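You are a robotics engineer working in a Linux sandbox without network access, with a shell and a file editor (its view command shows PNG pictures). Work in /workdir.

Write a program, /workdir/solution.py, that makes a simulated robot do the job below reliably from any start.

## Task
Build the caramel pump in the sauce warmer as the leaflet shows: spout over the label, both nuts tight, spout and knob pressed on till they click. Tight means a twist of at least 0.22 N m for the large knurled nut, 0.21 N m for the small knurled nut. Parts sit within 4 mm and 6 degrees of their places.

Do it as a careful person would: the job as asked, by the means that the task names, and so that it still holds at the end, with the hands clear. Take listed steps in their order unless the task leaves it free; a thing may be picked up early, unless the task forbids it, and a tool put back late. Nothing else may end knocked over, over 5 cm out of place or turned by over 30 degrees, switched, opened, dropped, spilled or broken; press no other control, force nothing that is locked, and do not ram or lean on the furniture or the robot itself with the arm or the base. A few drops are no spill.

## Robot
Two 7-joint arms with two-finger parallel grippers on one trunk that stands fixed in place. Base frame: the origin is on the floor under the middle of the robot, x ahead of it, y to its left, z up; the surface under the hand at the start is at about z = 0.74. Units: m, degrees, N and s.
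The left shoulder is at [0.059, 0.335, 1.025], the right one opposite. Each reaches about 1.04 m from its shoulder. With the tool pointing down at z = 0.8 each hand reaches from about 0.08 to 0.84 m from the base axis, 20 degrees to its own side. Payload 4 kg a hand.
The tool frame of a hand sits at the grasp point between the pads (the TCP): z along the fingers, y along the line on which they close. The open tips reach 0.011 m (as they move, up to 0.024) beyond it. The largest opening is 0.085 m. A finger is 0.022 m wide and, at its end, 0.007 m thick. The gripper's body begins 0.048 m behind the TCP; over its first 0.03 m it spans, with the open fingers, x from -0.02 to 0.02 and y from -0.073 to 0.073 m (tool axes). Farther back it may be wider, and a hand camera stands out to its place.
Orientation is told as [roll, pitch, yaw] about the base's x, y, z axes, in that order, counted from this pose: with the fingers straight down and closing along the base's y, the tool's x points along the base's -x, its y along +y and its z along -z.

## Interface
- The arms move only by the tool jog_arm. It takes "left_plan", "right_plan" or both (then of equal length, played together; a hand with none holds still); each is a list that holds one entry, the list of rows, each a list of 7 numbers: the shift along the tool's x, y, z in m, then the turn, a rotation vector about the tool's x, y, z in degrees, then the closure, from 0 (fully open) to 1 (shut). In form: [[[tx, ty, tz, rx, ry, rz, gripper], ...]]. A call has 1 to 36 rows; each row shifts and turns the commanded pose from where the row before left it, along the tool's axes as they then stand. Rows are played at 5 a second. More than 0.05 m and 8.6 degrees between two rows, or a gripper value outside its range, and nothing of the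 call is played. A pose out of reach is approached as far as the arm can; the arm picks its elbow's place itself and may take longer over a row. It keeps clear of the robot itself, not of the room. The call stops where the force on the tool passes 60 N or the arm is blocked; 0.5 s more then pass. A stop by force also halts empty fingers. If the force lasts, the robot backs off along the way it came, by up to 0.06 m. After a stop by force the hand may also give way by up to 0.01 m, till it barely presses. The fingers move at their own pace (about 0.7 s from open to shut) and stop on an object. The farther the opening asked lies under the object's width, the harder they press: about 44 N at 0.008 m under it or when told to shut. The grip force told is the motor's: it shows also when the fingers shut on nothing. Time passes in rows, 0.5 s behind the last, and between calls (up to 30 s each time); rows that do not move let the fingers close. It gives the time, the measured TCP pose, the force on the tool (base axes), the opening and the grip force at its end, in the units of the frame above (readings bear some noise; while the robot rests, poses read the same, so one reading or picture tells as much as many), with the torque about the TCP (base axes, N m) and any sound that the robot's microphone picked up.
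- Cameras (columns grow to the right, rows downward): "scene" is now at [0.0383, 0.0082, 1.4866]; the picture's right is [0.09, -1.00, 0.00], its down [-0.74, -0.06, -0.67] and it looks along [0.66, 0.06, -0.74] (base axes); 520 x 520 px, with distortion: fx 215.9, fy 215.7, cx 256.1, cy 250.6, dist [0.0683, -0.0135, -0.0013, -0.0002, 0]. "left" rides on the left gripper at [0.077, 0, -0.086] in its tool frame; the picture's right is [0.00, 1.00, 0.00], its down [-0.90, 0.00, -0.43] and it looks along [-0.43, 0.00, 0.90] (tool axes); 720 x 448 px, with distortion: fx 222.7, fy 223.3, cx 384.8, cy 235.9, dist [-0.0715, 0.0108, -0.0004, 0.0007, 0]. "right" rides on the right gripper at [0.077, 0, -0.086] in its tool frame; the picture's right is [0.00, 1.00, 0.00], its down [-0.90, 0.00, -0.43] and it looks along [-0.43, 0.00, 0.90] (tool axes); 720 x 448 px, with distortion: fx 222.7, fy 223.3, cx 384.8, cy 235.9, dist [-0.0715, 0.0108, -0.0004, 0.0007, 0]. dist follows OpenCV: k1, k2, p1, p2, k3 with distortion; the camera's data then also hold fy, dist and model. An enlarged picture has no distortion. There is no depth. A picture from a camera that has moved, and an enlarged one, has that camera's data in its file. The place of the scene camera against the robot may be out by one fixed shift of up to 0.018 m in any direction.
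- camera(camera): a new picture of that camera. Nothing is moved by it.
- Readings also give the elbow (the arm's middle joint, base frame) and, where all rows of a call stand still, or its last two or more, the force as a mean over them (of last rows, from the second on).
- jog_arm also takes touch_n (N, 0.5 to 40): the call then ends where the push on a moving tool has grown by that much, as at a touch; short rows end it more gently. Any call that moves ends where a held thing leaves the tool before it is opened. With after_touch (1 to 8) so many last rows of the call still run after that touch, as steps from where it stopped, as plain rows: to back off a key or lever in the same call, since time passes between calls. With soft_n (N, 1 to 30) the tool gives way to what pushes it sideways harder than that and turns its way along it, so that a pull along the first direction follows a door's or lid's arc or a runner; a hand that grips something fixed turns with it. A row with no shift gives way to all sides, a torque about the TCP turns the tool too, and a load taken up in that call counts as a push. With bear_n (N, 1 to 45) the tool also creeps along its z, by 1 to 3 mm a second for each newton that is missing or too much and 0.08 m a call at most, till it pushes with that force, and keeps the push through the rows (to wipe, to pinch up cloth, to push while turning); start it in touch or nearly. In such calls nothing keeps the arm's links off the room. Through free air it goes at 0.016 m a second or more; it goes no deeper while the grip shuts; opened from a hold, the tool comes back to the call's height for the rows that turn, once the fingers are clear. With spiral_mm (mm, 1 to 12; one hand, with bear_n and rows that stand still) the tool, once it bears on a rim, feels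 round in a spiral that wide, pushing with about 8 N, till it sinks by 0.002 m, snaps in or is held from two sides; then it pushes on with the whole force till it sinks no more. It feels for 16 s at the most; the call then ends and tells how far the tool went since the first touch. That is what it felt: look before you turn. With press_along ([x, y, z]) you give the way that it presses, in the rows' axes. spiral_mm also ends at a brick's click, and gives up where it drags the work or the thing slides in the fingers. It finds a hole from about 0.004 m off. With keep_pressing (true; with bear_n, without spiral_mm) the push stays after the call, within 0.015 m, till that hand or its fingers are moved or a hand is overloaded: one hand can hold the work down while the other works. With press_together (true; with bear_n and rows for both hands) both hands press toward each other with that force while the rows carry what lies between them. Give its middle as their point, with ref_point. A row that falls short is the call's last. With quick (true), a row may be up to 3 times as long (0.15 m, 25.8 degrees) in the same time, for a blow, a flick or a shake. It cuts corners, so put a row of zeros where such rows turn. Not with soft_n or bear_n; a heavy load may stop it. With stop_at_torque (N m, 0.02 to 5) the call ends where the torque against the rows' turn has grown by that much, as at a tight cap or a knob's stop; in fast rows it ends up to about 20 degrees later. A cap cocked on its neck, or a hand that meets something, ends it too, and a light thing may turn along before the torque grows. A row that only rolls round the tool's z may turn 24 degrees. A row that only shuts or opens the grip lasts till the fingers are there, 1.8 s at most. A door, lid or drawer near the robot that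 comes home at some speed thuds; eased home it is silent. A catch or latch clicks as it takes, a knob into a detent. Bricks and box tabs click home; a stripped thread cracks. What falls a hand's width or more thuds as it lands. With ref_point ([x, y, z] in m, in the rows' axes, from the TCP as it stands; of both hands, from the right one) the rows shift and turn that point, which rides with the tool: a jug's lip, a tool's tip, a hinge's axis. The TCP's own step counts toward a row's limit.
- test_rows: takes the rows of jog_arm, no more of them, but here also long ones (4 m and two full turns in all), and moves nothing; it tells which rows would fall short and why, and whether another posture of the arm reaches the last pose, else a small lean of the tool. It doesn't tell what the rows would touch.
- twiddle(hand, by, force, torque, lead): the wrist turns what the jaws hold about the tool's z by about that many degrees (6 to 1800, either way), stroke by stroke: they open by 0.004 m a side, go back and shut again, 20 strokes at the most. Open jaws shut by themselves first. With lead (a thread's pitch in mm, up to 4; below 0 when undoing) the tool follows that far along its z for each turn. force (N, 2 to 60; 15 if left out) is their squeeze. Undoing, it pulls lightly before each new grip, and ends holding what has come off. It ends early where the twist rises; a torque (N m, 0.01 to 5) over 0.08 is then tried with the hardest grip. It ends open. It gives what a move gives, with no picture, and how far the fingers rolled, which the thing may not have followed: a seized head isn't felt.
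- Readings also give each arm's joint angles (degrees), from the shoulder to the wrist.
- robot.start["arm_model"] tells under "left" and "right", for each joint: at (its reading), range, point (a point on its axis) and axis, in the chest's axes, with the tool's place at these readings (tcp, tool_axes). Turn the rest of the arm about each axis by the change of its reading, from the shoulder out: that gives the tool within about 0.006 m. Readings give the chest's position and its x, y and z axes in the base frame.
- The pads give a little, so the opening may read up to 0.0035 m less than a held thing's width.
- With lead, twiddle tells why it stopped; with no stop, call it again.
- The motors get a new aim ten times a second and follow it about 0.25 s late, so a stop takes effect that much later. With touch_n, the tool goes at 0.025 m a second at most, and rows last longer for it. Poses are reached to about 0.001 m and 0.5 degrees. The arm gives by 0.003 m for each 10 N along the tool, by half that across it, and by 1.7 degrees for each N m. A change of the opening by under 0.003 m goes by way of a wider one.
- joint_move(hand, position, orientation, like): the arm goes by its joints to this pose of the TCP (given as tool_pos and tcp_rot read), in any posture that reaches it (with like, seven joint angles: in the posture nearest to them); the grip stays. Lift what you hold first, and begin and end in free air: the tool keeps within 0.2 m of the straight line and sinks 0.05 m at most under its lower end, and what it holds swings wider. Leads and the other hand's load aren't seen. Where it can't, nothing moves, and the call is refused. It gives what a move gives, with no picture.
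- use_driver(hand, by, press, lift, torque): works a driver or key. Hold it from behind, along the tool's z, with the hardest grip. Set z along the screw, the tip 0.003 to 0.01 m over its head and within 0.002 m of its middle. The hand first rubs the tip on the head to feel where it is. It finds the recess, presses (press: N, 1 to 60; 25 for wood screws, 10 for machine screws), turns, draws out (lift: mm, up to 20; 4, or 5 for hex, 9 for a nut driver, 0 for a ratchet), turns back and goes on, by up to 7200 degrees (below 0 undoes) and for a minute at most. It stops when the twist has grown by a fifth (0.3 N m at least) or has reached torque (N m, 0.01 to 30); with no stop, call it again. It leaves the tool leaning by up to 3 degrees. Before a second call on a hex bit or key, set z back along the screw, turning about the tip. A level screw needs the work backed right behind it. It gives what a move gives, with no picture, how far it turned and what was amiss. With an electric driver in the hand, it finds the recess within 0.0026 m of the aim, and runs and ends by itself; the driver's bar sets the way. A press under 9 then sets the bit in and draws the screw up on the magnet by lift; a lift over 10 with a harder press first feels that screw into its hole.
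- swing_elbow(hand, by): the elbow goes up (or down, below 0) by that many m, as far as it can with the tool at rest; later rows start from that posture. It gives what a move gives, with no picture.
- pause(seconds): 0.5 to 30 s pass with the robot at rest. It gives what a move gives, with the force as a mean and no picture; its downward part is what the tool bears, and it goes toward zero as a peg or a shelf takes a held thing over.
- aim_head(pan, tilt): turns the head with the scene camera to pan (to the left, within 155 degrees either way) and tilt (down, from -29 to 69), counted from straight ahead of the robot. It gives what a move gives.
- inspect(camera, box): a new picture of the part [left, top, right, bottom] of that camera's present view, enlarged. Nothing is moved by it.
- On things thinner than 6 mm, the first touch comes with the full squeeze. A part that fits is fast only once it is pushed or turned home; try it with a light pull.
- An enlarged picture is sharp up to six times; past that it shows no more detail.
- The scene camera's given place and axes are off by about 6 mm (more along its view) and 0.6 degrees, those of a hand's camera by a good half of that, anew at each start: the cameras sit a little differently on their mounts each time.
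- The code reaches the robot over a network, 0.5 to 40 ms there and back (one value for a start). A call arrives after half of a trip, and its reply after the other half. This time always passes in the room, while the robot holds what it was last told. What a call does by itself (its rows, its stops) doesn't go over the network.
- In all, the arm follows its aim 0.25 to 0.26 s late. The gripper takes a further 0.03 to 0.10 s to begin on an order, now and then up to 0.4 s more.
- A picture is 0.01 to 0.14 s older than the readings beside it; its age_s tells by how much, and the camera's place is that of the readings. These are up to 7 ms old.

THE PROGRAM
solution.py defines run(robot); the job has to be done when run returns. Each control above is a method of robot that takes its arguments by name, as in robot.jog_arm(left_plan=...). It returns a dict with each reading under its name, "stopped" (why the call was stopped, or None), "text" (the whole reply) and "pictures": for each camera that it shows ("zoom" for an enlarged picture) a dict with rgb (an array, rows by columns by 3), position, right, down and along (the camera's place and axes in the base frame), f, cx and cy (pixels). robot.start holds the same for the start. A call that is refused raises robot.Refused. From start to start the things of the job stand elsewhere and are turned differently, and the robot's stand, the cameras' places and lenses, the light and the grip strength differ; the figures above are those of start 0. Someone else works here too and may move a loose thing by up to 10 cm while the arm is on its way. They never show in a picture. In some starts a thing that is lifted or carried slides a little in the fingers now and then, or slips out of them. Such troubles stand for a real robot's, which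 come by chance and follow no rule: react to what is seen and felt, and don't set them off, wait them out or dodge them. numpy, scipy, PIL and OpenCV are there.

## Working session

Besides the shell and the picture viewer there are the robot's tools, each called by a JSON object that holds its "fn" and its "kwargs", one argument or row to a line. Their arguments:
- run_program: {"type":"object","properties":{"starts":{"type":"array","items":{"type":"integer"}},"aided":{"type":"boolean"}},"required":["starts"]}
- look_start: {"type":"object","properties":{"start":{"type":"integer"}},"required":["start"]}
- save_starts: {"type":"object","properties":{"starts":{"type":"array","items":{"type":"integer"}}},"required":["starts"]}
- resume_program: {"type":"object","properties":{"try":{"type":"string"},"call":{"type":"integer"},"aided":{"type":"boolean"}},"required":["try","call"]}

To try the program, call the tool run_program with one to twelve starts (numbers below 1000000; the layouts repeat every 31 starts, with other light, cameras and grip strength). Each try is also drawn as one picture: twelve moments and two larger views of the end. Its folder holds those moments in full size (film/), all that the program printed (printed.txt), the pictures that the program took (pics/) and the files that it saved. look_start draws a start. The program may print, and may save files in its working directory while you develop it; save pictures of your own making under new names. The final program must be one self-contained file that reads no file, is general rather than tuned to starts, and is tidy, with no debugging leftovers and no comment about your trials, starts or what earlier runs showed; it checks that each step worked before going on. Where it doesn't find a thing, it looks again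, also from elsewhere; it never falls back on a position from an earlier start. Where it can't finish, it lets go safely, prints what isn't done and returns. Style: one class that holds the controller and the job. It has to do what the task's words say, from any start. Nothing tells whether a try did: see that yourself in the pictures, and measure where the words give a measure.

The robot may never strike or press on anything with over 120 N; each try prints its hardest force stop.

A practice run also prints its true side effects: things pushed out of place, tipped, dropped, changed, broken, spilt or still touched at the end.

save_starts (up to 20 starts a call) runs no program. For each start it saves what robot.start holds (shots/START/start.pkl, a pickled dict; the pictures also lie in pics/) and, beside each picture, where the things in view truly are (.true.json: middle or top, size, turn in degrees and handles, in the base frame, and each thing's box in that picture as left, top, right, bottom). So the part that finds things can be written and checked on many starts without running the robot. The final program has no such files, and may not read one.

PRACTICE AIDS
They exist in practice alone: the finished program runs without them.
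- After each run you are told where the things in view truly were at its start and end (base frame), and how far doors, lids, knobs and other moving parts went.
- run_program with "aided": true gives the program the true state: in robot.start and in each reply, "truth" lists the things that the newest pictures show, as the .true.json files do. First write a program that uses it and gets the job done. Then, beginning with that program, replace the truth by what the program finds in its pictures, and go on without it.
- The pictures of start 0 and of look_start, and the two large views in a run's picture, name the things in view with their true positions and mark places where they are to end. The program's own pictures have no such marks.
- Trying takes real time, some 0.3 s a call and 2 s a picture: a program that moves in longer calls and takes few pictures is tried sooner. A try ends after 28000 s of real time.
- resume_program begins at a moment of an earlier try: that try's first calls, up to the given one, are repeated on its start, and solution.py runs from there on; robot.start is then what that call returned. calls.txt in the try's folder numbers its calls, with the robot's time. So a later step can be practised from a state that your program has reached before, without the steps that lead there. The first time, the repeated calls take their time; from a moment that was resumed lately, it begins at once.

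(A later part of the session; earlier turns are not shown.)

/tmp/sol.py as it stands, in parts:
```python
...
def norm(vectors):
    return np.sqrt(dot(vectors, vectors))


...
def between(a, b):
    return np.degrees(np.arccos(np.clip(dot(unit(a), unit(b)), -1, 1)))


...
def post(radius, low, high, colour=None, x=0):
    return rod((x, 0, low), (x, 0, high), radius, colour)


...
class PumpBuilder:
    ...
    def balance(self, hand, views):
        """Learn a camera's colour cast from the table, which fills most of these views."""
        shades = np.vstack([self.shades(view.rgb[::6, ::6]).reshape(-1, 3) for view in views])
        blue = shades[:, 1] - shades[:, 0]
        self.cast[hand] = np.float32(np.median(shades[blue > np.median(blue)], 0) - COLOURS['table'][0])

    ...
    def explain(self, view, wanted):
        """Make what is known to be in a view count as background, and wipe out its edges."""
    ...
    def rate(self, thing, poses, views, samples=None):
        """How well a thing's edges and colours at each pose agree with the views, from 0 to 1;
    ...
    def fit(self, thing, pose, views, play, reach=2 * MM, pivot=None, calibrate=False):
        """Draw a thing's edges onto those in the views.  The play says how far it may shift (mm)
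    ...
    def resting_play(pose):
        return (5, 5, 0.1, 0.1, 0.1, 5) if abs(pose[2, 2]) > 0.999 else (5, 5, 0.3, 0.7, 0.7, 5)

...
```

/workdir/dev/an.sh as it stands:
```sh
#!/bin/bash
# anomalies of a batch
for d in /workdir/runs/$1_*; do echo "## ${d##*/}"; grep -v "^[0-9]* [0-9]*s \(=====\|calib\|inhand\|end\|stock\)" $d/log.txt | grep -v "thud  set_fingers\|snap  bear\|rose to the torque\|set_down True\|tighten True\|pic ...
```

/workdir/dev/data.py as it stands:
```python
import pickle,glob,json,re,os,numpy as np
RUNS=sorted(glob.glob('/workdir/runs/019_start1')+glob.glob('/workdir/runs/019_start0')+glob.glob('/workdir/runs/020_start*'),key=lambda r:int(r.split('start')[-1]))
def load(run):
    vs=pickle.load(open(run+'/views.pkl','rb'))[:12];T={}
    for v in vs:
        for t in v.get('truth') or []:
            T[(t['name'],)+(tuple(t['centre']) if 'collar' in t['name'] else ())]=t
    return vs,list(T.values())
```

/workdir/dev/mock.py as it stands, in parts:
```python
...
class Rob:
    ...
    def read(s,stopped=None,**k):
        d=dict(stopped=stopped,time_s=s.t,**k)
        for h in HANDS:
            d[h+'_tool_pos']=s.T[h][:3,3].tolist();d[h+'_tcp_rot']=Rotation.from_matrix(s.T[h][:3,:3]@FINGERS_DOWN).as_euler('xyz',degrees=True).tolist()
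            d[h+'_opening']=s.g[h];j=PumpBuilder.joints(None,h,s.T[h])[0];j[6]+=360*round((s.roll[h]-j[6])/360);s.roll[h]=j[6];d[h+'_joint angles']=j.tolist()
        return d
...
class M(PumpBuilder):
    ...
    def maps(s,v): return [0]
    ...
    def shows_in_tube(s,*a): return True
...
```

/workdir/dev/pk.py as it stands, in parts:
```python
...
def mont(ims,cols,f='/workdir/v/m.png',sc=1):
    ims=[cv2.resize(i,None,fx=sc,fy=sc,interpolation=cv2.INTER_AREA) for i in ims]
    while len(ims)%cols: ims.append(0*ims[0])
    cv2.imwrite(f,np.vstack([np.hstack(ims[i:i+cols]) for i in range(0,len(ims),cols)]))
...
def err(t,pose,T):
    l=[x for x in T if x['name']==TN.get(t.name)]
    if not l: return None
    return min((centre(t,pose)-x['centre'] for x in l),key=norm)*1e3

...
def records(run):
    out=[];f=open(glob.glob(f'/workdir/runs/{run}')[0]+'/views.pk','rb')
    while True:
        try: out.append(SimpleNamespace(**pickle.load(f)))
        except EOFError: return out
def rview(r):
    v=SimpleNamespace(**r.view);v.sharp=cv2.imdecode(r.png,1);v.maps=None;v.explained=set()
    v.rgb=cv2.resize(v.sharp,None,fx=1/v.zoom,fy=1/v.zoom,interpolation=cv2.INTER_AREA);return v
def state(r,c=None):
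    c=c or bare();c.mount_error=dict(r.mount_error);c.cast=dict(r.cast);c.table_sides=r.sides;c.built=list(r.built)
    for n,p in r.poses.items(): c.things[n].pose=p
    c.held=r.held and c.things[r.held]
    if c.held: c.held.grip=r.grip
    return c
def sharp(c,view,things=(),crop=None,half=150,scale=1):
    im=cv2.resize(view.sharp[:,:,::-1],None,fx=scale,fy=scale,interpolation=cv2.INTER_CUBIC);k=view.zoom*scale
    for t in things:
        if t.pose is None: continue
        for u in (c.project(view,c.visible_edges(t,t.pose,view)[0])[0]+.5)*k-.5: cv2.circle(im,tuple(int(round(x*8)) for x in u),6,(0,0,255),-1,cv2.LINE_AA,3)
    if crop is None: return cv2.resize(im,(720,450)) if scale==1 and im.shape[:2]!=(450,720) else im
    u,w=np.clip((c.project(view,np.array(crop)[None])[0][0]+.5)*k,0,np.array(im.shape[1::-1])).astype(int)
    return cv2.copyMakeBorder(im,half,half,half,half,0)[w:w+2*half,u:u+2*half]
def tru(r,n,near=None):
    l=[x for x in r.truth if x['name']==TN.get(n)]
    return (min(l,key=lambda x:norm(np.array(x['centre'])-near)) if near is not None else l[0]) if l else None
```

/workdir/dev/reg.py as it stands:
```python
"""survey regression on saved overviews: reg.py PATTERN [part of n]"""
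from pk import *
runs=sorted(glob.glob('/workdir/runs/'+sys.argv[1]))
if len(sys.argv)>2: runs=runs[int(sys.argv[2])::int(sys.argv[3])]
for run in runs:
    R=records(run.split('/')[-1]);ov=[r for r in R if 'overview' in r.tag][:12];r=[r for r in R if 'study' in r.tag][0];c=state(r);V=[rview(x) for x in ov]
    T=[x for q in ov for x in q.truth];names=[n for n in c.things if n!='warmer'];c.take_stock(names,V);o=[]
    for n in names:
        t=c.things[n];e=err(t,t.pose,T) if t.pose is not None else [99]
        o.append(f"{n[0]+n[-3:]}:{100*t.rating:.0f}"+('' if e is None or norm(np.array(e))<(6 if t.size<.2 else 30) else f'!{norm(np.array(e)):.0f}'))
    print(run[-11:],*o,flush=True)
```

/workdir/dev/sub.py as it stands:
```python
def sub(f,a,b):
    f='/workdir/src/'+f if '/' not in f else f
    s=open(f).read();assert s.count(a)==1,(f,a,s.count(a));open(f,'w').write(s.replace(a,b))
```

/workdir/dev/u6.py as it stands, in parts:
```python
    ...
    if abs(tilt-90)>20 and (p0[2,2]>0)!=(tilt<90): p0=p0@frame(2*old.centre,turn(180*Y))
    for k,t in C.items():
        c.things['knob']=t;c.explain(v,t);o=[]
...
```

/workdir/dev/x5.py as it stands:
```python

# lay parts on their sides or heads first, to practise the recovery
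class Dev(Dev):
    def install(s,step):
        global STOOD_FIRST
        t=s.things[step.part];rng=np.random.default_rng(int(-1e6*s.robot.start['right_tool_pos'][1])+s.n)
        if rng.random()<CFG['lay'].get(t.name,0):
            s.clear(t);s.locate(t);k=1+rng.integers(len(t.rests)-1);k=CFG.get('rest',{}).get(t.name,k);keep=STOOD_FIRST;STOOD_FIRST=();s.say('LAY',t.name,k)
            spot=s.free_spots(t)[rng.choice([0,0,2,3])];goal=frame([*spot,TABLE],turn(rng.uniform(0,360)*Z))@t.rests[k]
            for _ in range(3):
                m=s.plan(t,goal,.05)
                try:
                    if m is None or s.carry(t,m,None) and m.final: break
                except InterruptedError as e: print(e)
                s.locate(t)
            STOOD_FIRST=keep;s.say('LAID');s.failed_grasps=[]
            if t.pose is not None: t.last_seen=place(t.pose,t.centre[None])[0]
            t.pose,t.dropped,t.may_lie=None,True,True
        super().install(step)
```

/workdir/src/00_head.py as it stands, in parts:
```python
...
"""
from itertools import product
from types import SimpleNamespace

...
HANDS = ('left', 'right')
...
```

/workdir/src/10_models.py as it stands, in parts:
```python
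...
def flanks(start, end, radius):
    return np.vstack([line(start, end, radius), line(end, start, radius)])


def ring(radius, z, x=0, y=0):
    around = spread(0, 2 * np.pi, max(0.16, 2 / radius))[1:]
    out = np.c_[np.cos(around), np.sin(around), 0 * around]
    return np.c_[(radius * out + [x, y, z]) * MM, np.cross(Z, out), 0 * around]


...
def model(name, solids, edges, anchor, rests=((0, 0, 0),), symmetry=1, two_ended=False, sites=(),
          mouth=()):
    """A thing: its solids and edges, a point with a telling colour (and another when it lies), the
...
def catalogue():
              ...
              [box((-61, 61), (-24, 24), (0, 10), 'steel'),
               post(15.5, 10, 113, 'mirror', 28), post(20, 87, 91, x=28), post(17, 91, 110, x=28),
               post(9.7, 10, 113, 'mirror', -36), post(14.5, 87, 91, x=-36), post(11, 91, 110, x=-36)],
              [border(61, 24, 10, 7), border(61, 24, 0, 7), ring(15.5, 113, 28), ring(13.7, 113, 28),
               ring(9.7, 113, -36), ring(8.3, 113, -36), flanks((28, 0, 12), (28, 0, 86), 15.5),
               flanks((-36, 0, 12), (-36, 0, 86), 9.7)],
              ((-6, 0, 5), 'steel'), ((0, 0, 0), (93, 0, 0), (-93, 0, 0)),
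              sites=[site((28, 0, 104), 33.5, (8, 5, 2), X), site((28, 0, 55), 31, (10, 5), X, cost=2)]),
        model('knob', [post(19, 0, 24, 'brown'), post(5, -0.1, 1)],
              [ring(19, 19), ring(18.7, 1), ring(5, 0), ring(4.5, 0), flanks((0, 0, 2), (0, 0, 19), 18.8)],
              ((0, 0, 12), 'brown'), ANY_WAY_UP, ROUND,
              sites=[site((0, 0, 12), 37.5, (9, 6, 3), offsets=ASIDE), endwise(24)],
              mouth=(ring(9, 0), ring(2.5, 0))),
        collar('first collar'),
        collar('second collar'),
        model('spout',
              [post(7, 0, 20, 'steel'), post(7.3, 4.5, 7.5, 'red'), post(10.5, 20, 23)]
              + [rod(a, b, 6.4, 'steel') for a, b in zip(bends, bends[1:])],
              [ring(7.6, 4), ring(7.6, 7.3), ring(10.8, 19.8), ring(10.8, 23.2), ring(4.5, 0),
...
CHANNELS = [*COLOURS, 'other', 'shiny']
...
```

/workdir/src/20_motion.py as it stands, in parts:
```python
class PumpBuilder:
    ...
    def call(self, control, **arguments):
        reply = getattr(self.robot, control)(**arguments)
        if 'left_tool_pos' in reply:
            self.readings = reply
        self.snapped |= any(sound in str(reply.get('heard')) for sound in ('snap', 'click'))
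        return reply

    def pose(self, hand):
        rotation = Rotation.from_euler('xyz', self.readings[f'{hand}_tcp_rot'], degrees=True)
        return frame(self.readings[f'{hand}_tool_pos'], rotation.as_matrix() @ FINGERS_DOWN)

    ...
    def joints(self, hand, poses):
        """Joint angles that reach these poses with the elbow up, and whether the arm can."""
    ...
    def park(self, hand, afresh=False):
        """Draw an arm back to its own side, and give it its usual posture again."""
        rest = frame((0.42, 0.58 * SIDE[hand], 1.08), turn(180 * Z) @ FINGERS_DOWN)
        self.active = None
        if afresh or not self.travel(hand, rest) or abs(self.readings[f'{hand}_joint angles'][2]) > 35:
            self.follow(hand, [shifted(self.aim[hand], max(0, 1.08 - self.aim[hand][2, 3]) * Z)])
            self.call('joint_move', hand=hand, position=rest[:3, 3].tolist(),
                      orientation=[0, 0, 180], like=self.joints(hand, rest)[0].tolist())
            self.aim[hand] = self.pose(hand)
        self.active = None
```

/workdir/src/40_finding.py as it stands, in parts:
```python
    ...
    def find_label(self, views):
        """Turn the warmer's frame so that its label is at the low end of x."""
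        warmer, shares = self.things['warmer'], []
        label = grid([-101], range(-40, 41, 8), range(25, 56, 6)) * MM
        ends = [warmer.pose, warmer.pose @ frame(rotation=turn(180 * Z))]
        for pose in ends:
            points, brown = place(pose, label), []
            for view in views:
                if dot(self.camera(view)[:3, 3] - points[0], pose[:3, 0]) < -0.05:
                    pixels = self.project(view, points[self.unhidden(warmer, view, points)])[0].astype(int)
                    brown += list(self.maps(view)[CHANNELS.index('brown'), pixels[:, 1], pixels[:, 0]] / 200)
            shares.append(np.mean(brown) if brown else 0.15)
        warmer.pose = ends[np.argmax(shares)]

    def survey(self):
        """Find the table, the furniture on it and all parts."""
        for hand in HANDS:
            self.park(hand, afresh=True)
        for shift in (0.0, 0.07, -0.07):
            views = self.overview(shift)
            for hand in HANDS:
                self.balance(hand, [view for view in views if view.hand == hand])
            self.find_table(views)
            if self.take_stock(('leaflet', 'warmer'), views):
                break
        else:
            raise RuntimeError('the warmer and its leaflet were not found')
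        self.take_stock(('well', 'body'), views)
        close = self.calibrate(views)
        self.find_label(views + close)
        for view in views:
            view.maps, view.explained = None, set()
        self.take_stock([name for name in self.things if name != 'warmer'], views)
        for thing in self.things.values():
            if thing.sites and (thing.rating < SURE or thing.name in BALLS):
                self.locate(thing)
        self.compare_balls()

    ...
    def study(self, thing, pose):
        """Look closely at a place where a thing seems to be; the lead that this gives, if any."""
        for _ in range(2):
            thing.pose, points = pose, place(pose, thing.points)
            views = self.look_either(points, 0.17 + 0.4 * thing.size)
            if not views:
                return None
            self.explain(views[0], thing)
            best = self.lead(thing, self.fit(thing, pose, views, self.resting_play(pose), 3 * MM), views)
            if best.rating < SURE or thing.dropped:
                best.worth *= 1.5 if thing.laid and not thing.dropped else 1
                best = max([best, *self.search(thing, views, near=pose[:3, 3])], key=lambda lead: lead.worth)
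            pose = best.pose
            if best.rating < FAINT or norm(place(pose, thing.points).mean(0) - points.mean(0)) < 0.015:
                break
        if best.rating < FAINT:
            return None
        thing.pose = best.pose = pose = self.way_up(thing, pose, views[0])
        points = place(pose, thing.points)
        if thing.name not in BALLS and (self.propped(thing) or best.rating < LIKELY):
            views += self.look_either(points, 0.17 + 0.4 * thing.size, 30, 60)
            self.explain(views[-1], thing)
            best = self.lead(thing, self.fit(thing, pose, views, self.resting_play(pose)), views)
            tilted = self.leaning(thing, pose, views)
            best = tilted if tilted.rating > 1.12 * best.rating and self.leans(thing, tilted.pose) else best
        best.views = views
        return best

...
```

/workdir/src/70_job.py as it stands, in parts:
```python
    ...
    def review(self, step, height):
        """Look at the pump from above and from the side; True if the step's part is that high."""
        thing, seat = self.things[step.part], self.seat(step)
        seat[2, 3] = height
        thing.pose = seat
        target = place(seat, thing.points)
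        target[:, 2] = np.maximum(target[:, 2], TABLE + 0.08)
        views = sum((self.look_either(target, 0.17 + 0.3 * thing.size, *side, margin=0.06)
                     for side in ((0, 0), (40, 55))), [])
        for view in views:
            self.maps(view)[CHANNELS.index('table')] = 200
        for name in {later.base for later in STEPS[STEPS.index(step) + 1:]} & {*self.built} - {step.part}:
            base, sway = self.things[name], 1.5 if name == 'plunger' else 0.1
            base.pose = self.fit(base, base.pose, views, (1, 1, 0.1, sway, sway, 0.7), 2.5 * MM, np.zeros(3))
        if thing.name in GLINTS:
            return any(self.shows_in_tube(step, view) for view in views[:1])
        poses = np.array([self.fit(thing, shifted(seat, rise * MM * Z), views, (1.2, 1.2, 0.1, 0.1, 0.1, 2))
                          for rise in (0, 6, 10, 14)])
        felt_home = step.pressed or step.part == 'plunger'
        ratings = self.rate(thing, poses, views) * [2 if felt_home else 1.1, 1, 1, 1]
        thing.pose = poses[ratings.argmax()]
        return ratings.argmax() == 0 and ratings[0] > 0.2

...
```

```bash
cd /workdir/dev && python3 - <<'EOF'
from sub import sub
sub('10_models.py',"""        model('knob', [post(19, 0, 24, 'brown'), post(5, -0.1, 1)],
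              [ring(19, 19), ring(18.7, 1), ring(5, 0), ring(4.5, 0), flanks((0, 0, 2), (0, 0, 19), 18.8)],
""","""        model('knob', [post(19, 2, 19.5, 'brown'), post(16.8, 0, 24, 'brown'), post(5, -0.1, 1)],
              [ring(17.3, 22), ring(19, 2), ring(17, 0), ring(5, 0), flanks((0, 0, 2), (0, 0, 19), 19)],
""")
EOF
sed -i "s/^for k,t in C.items/XX/" u6.py; python3 u6.py | grep old; python3 u3.py; (OMP_NUM_THREADS=1 python3 reg.py '028_*' 0 4 > /tmp/m1.txt & OMP_NUM_THREADS=1 python3 reg.py '031_*' 0 4 > /tmp/m2.txt; wait); cat /tmp/m1.txt /tmp/m2.txt; ./an.sh 031 100 | grep -v "study\|plan\|LAY\|LAID\|FORCED\|slipped\|thud" | grep -v "REACH\|out of reach\|travel failed" | cut -c1-150 | head -70
```

```text
(0, 'old') 13 best [0.85 0.88] other [0.77 0.79] err [0.73 1.29]
(1, 'old') 24 best [0.65 0.72] other [0.68 0.74] err [0.98 1.47]
(2, 'old') 11 best [0.73 0.9 ] other [0.77 0.82] err [0.76 1.44]
('knob', 0) 63 [0.93 0.94 0.97 1.   1.06]
('knob', 1) 11 [0.09 0.16 0.22 0.29 0.3 ]
('large nut', 0) 71 [0.95 0.97 0.99 1.   1.03]
('large nut', 1) 17 [0.43 0.44 0.45 0.56 0.6 ]
('small nut', 0) 83 [0.87 0.98 1.   1.   1.15]
('small nut', 1) 13 [0.45 0.47 0.52 0.57 0.68]
('well', 0) 101 [0.3  0.31 0.36 0.48 0.64]
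('well', 1) 3 [1.1  1.1  1.13 1.25 1.28]
28_start107 llet:86 dard:86 well:68 cver:81 body:87 knob:83 flar:90 slar:88 sout:60 pger:91 lnut:85 snut:81 sing:67 lall:51 sall:68
28_start112 llet:92 dard:85 well:75 cver:85 body:92 knob:87 flar:86 slar:84 sout:44 pger:86 lnut:83 snut:74 sing:47 lall:58 sall:44
28_start117 llet:95 dard:91 well:78 cver:80 body:89 knob:88 flar:89 slar:79 sout:61 pger:88 lnut:78 snut:76 sing:70 lall:61 sall:66
31_start200 llet:84 dard:85 well:80 cver:82 body:86 knob:83 flar:93 slar:77 sout:59 pger:86 lnut:86 snut:88 sing:43 lall:40!178 sall:38!171
31_start207 llet:89 dard:88 well:71 cver:84 body:87 knob:84 flar:93 slar:87 sout:54 pger:69 lnut:84 snut:64 sing:62 lall:51 sall:59
31_start212 llet:92 dard:89 well:80 cver:83 body:81 knob:86 flar:94 slar:88 sout:57 pger:63 lnut:83 snut:62 sing:82 lall:59 sall:54
## 031_start200
53 150s balls swapped True err[-1.4 -1.5  0.1] tilt 0.0/0 err[-0.  -0.4  0.5] tilt 0.0/0
The large ball cannot be taken where it lies.
55 153s drag large ball right [643.9 -65.4 787.9] tilt 28 [-31.5  -2.9   2.7]
58 163s   ! jog_arm {'touch_n': 2} touch r7    follow
79 196s   ! jog_arm {'touch_n': 3} touch r6    follow
295 581s   ! jog_arm {'touch_n': 3} touch r6    follow
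310 608s   ! jog_arm {'touch_n': 3} touch r7    follow
330 646s   ! jog_arm {'touch_n': 3} touch r6    follow
344 677s   ! jog_arm {'touch_n': 3} touch r6    follow
361 718s   ! jog_arm {'touch_n': 3} touch r7    follow
The small nut is no longer seen where it was.
368 740s pick small nut False gap 38.0 
380 768s   ! jog_arm {'touch_n': 3} touch r6    follow
436 970s   ! jog_arm {'touch_n': 3} touch r7    follow
454 1017s   ! jog_arm {'touch_n': 3} touch r7    follow
The large nut is no longer seen where it was.
461 1032s pick large nut False gap 51.4 
519 1241s   ! jog_arm {'touch_n': 3} touch r7    follow
541 1293s lower spout False h-seat 18.9 [0.1, 0.6, 7.7]
552 1307s   ! jog_arm {'bear_n': 8} None snap  follow
625 1444s   ! jog_arm {'touch_n': 3} touch r7    follow
640 1480s   ! jog_arm {'touch_n': 3} touch r7    follow
659 1523s   ! jog_arm {'touch_n': 3} touch r7    follow
674 1562s   ! jog_arm {'touch_n': 3} touch r6    follow
688 1597s   ! jog_arm {'touch_n': 3} touch r7    follow
702 1629s   ! jog_arm {'touch_n': 3} touch r5    follow
718 1658s   ! jog_arm {'bear_n': 5} None snap  follow
## 031_start202
53 146s balls swapped False err[-1.3 -0.3  0. ] tilt 0.0/0 err[-2.7 -0.4  0.5] tilt 0.0/0
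The small nut is no longer seen where it was.
275 545s pick small nut False gap 37.6 
290 580s   ! jog_arm {'touch_n': 3} touch r7    follow
309 621s   ! jog_arm {'touch_n': 3} touch r6 c   follow
334 682s   ! jog_arm {'touch_n': 3} touch r7 c   follow
351 720s   ! jog_arm {'touch_n': 3} touch r6 c   follow
414 933s   ! jog_arm {'touch_n': 3} touch r6 c   follow
435 985s   ! jog_arm {'touch_n': 3} touch r6    follow
450 1019s   ! jog_arm {'touch_n': 3} touch r5    follow
466 1055s   ! jog_arm {'touch_n': 3} touch r6    follow
488 1102s   ! jog_arm {'touch_n': 3} touch r6 c   follow
552 1326s   ! jog_arm {'touch_n': 3} touch r6    follow
574 1368s   ! jog_arm {'bear_n': 5} None snap  follow
646 1517s still held
647 1518s set_down False
650 1525s   ! jog_arm {'touch_n': 3} touch r6    follow
665 1557s set_down False
668 1564s   ! jog_arm {'touch_n': 3} touch r6    follow
674 1580s pick knob False gap 44.9 
697 1619s   ! jog_arm {'bear_n': 5} None snap  follow
## 031_start204
53 146s balls swapped False err[-0.3 -0.9 -0. ] tilt 0.0/0 err[ 2.  -1.6  0.5] tilt 0.0/0
301 567s   ! jog_arm {} stopped in row 2 (right hand): the held thing left the tool; the commanded pose is now the   follow
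317 605s   ! jog_arm {'touch_n': 3} touch r5    follow
336 648s   ! jog_arm {'touch_n': 3} touch r6 c   follow
355 700s   ! jog_arm {'touch_n': 3} touch r7 c   follow
The small nut is no longer seen where it was.
362 720s pick small nut False gap 37.6 
The small nut is no longer seen where it was.
380 768s pick small nut False gap 38.1 
393 799s   ! jog_arm {} stopped in row 24 (left hand): the held thing left the tool; the commanded pose is now the   follow
410 830s   ! jog_arm {} stopped in row 9 (left hand): the held thing left the tool; the commanded pose is now the    follow
435 904s   ! jog_arm {'touch_n': 3} touch r7    follow
451 940s   ! jog_arm {'touch_n': 3} touch r6    follow
572 1362s   ! jog_arm {'touch_n': 3} touch r6    follow
595 1405s   ! jog_arm {'bear_n': 5} None snap  follow
639 1489s   ! jog_arm {} stopped in row 13 (right hand): the held thing left the tool; the commanded pose is now th   follow
682 1560s   ! jog_arm {'bear_n': 5} None snap  follow
## 031_start205
53 140s balls swapped False err[-0.4  1.7 -0. ] tilt 0.0/0 err[-1.   0.4  0.6] tilt 0.0/0
```

```bash
cd /workdir/dev && sed -i "s/asked; the.\*set_down/'touch_n': 3} stopped.*asked/" an.sh && cat > u7.py <<'EOF'
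from pk import *
ims=[]
for d in sorted(glob.glob('/workdir/runs/03[01]_*')):
    L=open(d+'/log.txt').read().splitlines();hits=[(int(L[i+1].split()[0]),l[4:].split(' is no')[0]) for i,l in enumerate(L) if 'no longer seen' in l]
    if not hits: continue
    R=records(d.split('/')[-1])
    for n,name in hits:
        r=[r for r in R if r.n<n and 'pick' in r.tag][-1];c=state(r);v=rview(r);t=c.things[name];e=err(t,t.pose,r.truth)
        c.explain(v,t);p=c.fit(t,t.pose,[v],c.resting_play(t.pose))
        print(d[-8:],n,name,e,f'tilt {between(t.pose[:3,2],Z):.0f}',tru(r,name) and tru(r,name)['tilt'],c.rate(t,np.array([t.pose,p]),[v]))
        if e is not None and norm(e)<5: ims.append(cv2.resize(sharp(c,v,[t]),(480,300)))
mont(ims[:12],4)
EOF
python3 u7.py
```

```text
start160 82 well [ 0.71 -0.44  0.01] tilt 0 0 [0.13 0.13]
start160 238 spring [-52.37 -27.75  -0.04] tilt 90 90 [0. 0.]
start167 370 large nut [0.33 0.42 1.  ] tilt 90 90 [0.08 0.08]
start176 226 cover [-44.53 -24.54  -0.01] tilt 0 0 [0.08 0.08]
start200 368 small nut [ 0.05 -0.55  0.51] tilt 90 90 [0.14 0.14]
start200 461 large nut [-16.58  51.23   0.1 ] tilt 0 0 [0. 0.]
start202 275 small nut [-0.67  0.49  0.09] tilt 0 0 [0.13 0.14]
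start204 362 small nut [ 3.52 -0.86  0.45] tilt 90 90 [0.07 0.1 ]
start204 380 small nut [-0.96 -0.23  0.37] tilt 90 90 [0.2  0.15]
start205 466 knob [-77.58 -32.41   0.04] tilt 0 0 [0. 0.]
start207 363 small nut [ 1.02 -0.6   0.48] tilt 90 90 [0.16 0.12]
start209 312 cover [ 54.02 -16.47  -0.19] tilt 0 0 [0.03 0.03]
start211 302 small nut [ 3.41 -0.46  0.51] tilt 90 90 [0.05 0.06]
start211 448 large nut [-1.33  0.16  0.97] tilt 90 90 [0.1  0.13]
start213 334 small nut [2.36 0.74 0.46] tilt 90 90 [0.09 0.1 ]
start214 268 small nut [-0.34 -1.38  0.06] tilt 0 0 [0.12 0.12]
start214 331 small nut [ 0.22 -0.98  0.44] tilt 89 90 [0.11 0.11]
start214 474 large nut [-0.29 -0.52  0.94] tilt 90 90 [0.09 0.08]
start216 377 small nut [-105.47   82.41   16.5 ] tilt 13 90 [0.14 0.13]
start216 563 small nut [ 3.91 -3.94  0.48] tilt 90 90 [0.05 0.06]
start216 621 large nut [  4.36 -53.91   0.11] tilt 0 0 [0. 0.]
```

View /workdir/v/m.png

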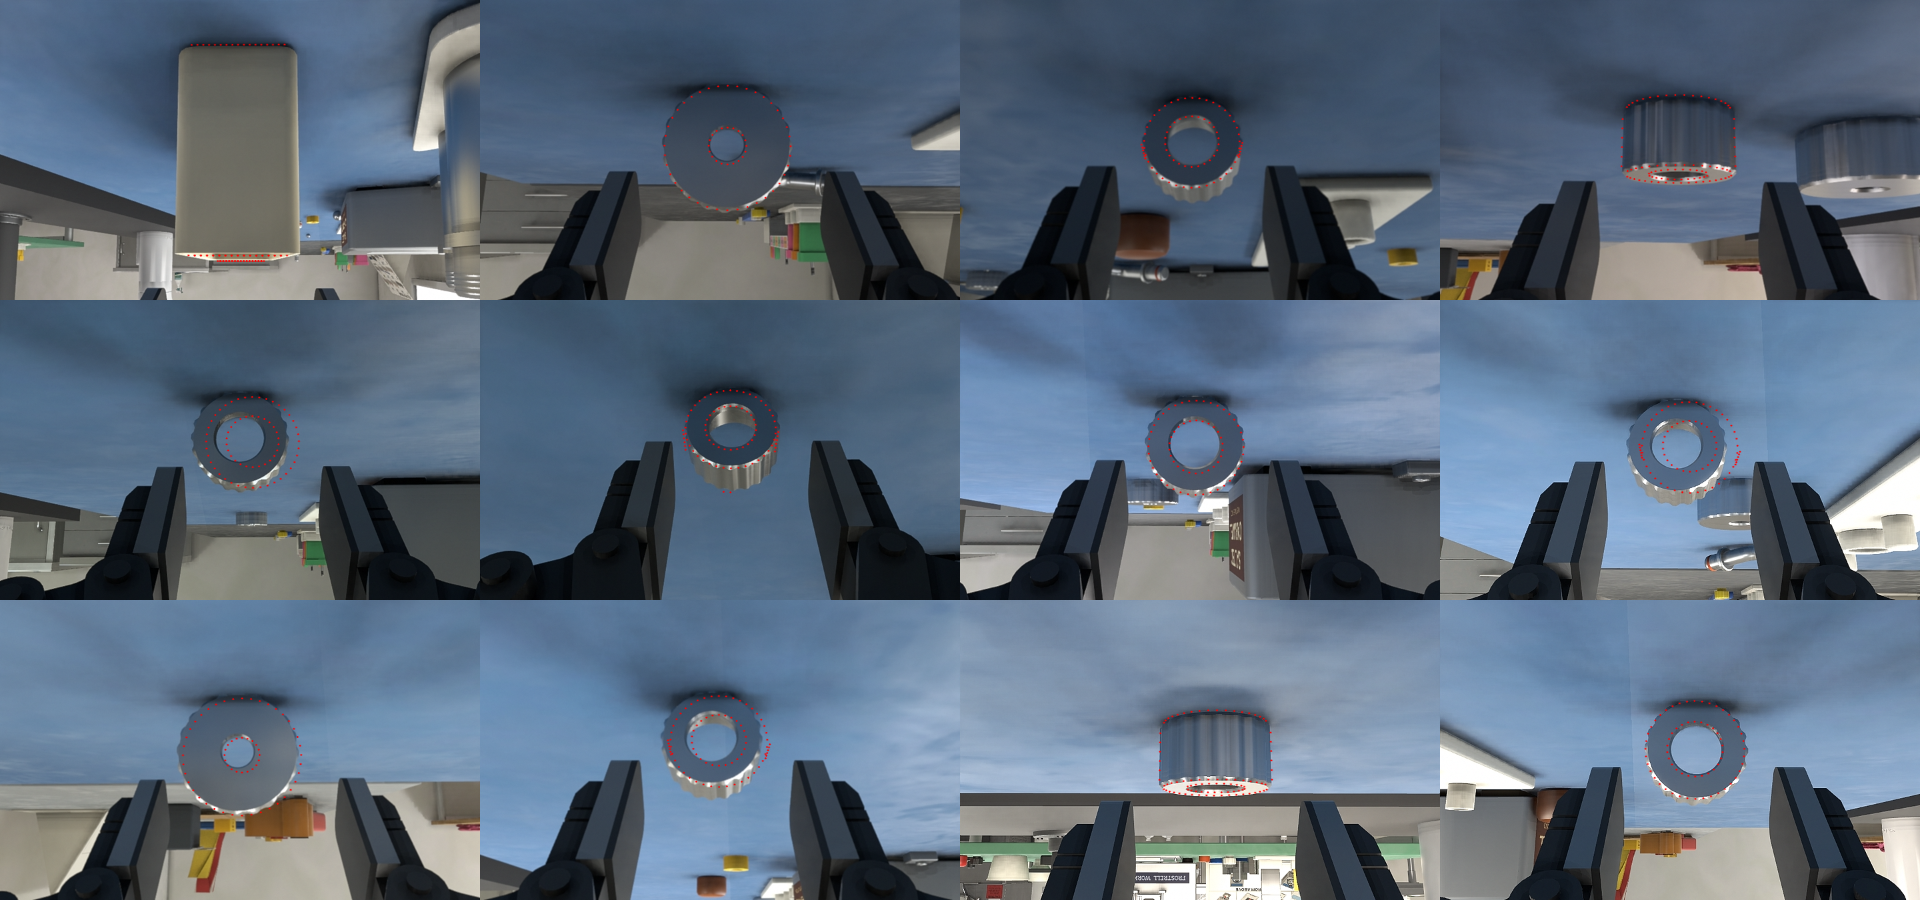

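```bash
cd /workdir/dev && python3 - <<'EOF'
from sub import sub
sub('00_head.py',"from itertools import product\n","from contextlib import suppress\nfrom itertools import product\n")
sub('20_motion.py','''            self.call('joint_move', hand=hand, position=rest[:3, 3].tolist(),
                      orientation=[0, 0, 180], like=self.joints(hand, rest)[0].tolist())
''','''            with suppress(self.robot.Refused):
                self.call('joint_move', hand=hand, position=rest[:3, 3].tolist(),
                          orientation=[0, 0, 180], like=self.joints(hand, rest)[0].tolist())
''')
sub('70_job.py','''        for view in views:
            self.maps(view)[CHANNELS.index('table')] = 200
''','''        if not views:
            raise RuntimeError('no hand gets a view of the pump')
        for view in views:
            self.maps(view)[CHANNELS.index('table')] = 200
''')
sub('70_job.py',"return any(self.shows_in_tube(step, view) for view in views[:1])","return self.shows_in_tube(step, views[0])")
sub('40_finding.py','''            for hand in HANDS:
                self.balance(hand, [view for view in views if view.hand == hand])
''','''            if {view.hand for view in views} != {*HANDS}:
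                continue
            for hand in HANDS:
                self.balance(hand, [view for view in views if view.hand == hand])
''')
EOF
(OMP_NUM_THREADS=1 timeout 560 python3 mock.py 0 1 2 4 7 8 10 > /tmp/m1.txt 2>&1 & OMP_NUM_THREADS=1 timeout 560 python3 mock.py 13 15 20 23 28 29 30 > /tmp/m2.txt 2>&1; wait); cat /tmp/m1.txt /tmp/m2.txt | cut -c1-400
cd /workdir; dev/mk.sh "CFG=dict(limit=3600,peek=0,p=.35,drop={'well':.3,'body':.3},lay={'well':.3,'body':.3,'knob':.7,'large nut':.3,'small nut':.4,'first collar':.3,'plunger':.3,'spring':.3})" "dev/x4.py dev/x5.py"; python3 -m black --version; which ruff yapf autopep8 flake8 pyflakes pylint
```

```text
0 well:l0>0 body:l0>0 sall:r0>0 lall:r10>10 sing:r10>10 pger:r10>10 cver:l0>0 snut:r0>0 lnut:r20>20 sout:r0>0* sout:l7>90 flar:r10>10 slar:r10>10 knob:r20>20 | 761s 254c 78p plan66s  
1 well:l20>20 body:r0>0 sall:r0>0 lall:r30>30 sing:r10>10 pger:r10>10 cver:l20>20 snut:r0>0 lnut:r30>30 sout:r0>0* sout:l7>90 flar:r15>15 slar:r0>0 knob:r10>10 | 766s 254c 78p plan61s  
2 lall:r10>10p* well:r10>10 body:l15>15 sall:r0>0 lall:r10>10 sing:r20>20 pger:r30>30 cver:l10>10 snut:l10>10 lnut:l10>10 sout:l7>90 flar:r10>10 slar:r10>10 knob:r10>10 | 767s 258c 78p plan69s  
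4 well:l0>0 body:l15>15 sall:r0>0 lall:r0>0 sing:r0>0 pger:r0>0 cver:l0>0 snut:r0>0 lnut:r10>10 sout:r0>0* sout:l7>90 flar:r10>10 slar:r15>15 knob:r0>0 | 757s 256c 79p plan62s  
7 well:l10>10 body:l15>15 sall:r0>0 lall:r10>10 sing:r10>10 pger:r30>30 cver:l10>10 snut:r0>0 lnut:r10>10 sout:r0>0* sout:l7>90 flar:l10>10 slar:r10>10 knob:r10>10 | 760s 256c 78p plan68s  
13 well:l0>0 body:l0>0 sall:r10>10 lall:l20>20 sing:l0>0 pger:l0>0 cver:l0>0 snut:l10>10 lnut:r20>20 sout:r15>15m* sout:l7>90 flar:l10>10 slar:l0>0 knob:l10>10 | 815s 263c 82p plan71s  
15 well:l0>0 body:l0>0 sall:r10>10 lall:l10>10 sing:r10>10 pger:r10>10 cver:l0>0 snut:r20>20 lnut:l0>0 sout:r0>0* sout:l7>90 flar:r10>10 slar:r10>10 knob:r10>10 | 797s 259c 79p plan76s  
20 well:l10>10 body:r30>30 sall:r0>0 lall:l10>10 sing:r20>20 pger:r16>6m* pger:r46>50 cver:l10>10 snut:r0>0 lnut:r10>10 sout:r15>15* sout:l7>90 flar:r15>15 slar:r10>10 knob:r10>10 | 814s 271c 81p plan62s  ['HIT warmer by plunger']
23 well:l10>10 body:l15>15 sall:r0>0 lall:r10>10 sing:r10>10 pger:r10>10 cver:l10>10 snut:r0>0 lnut:l10>10 sout:r15>15* sout:l7>90 flar:l10>10 slar:r10>10 knob:r20>20 | 768s 258c 78p plan66s  
28 well:l0>0 body:l0>0 sall:r0>0 lall:r10>10 sing:r10>10 pger:r10>10 cver:r0>0 snut:r0>0 lnut:r10>10 sout:r0>0* sout:l7>90 flar:r30>30 slar:r10>10 knob:l10>10 | 787s 259c 80p plan78s  
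python3.13: No module named black
which: no ruff in (/usr/local/sbin:/usr/local/bin:/usr/sbin:/usr/bin:/sbin:/bin)
which: no yapf in (/usr/local/sbin:/usr/local/bin:/usr/sbin:/usr/bin:/sbin:/bin)
which: no autopep8 in (/usr/local/sbin:/usr/local/bin:/usr/sbin:/usr/bin:/sbin:/bin)
which: no flake8 in (/usr/local/sbin:/usr/local/bin:/usr/sbin:/usr/bin:/sbin:/bin)
which: no pyflakes in (/usr/local/sbin:/usr/local/bin:/usr/sbin:/usr/bin:/sbin:/bin)
which: no pylint in (/usr/local/sbin:/usr/local/bin:/usr/sbin:/usr/bin:/sbin:/bin)
```

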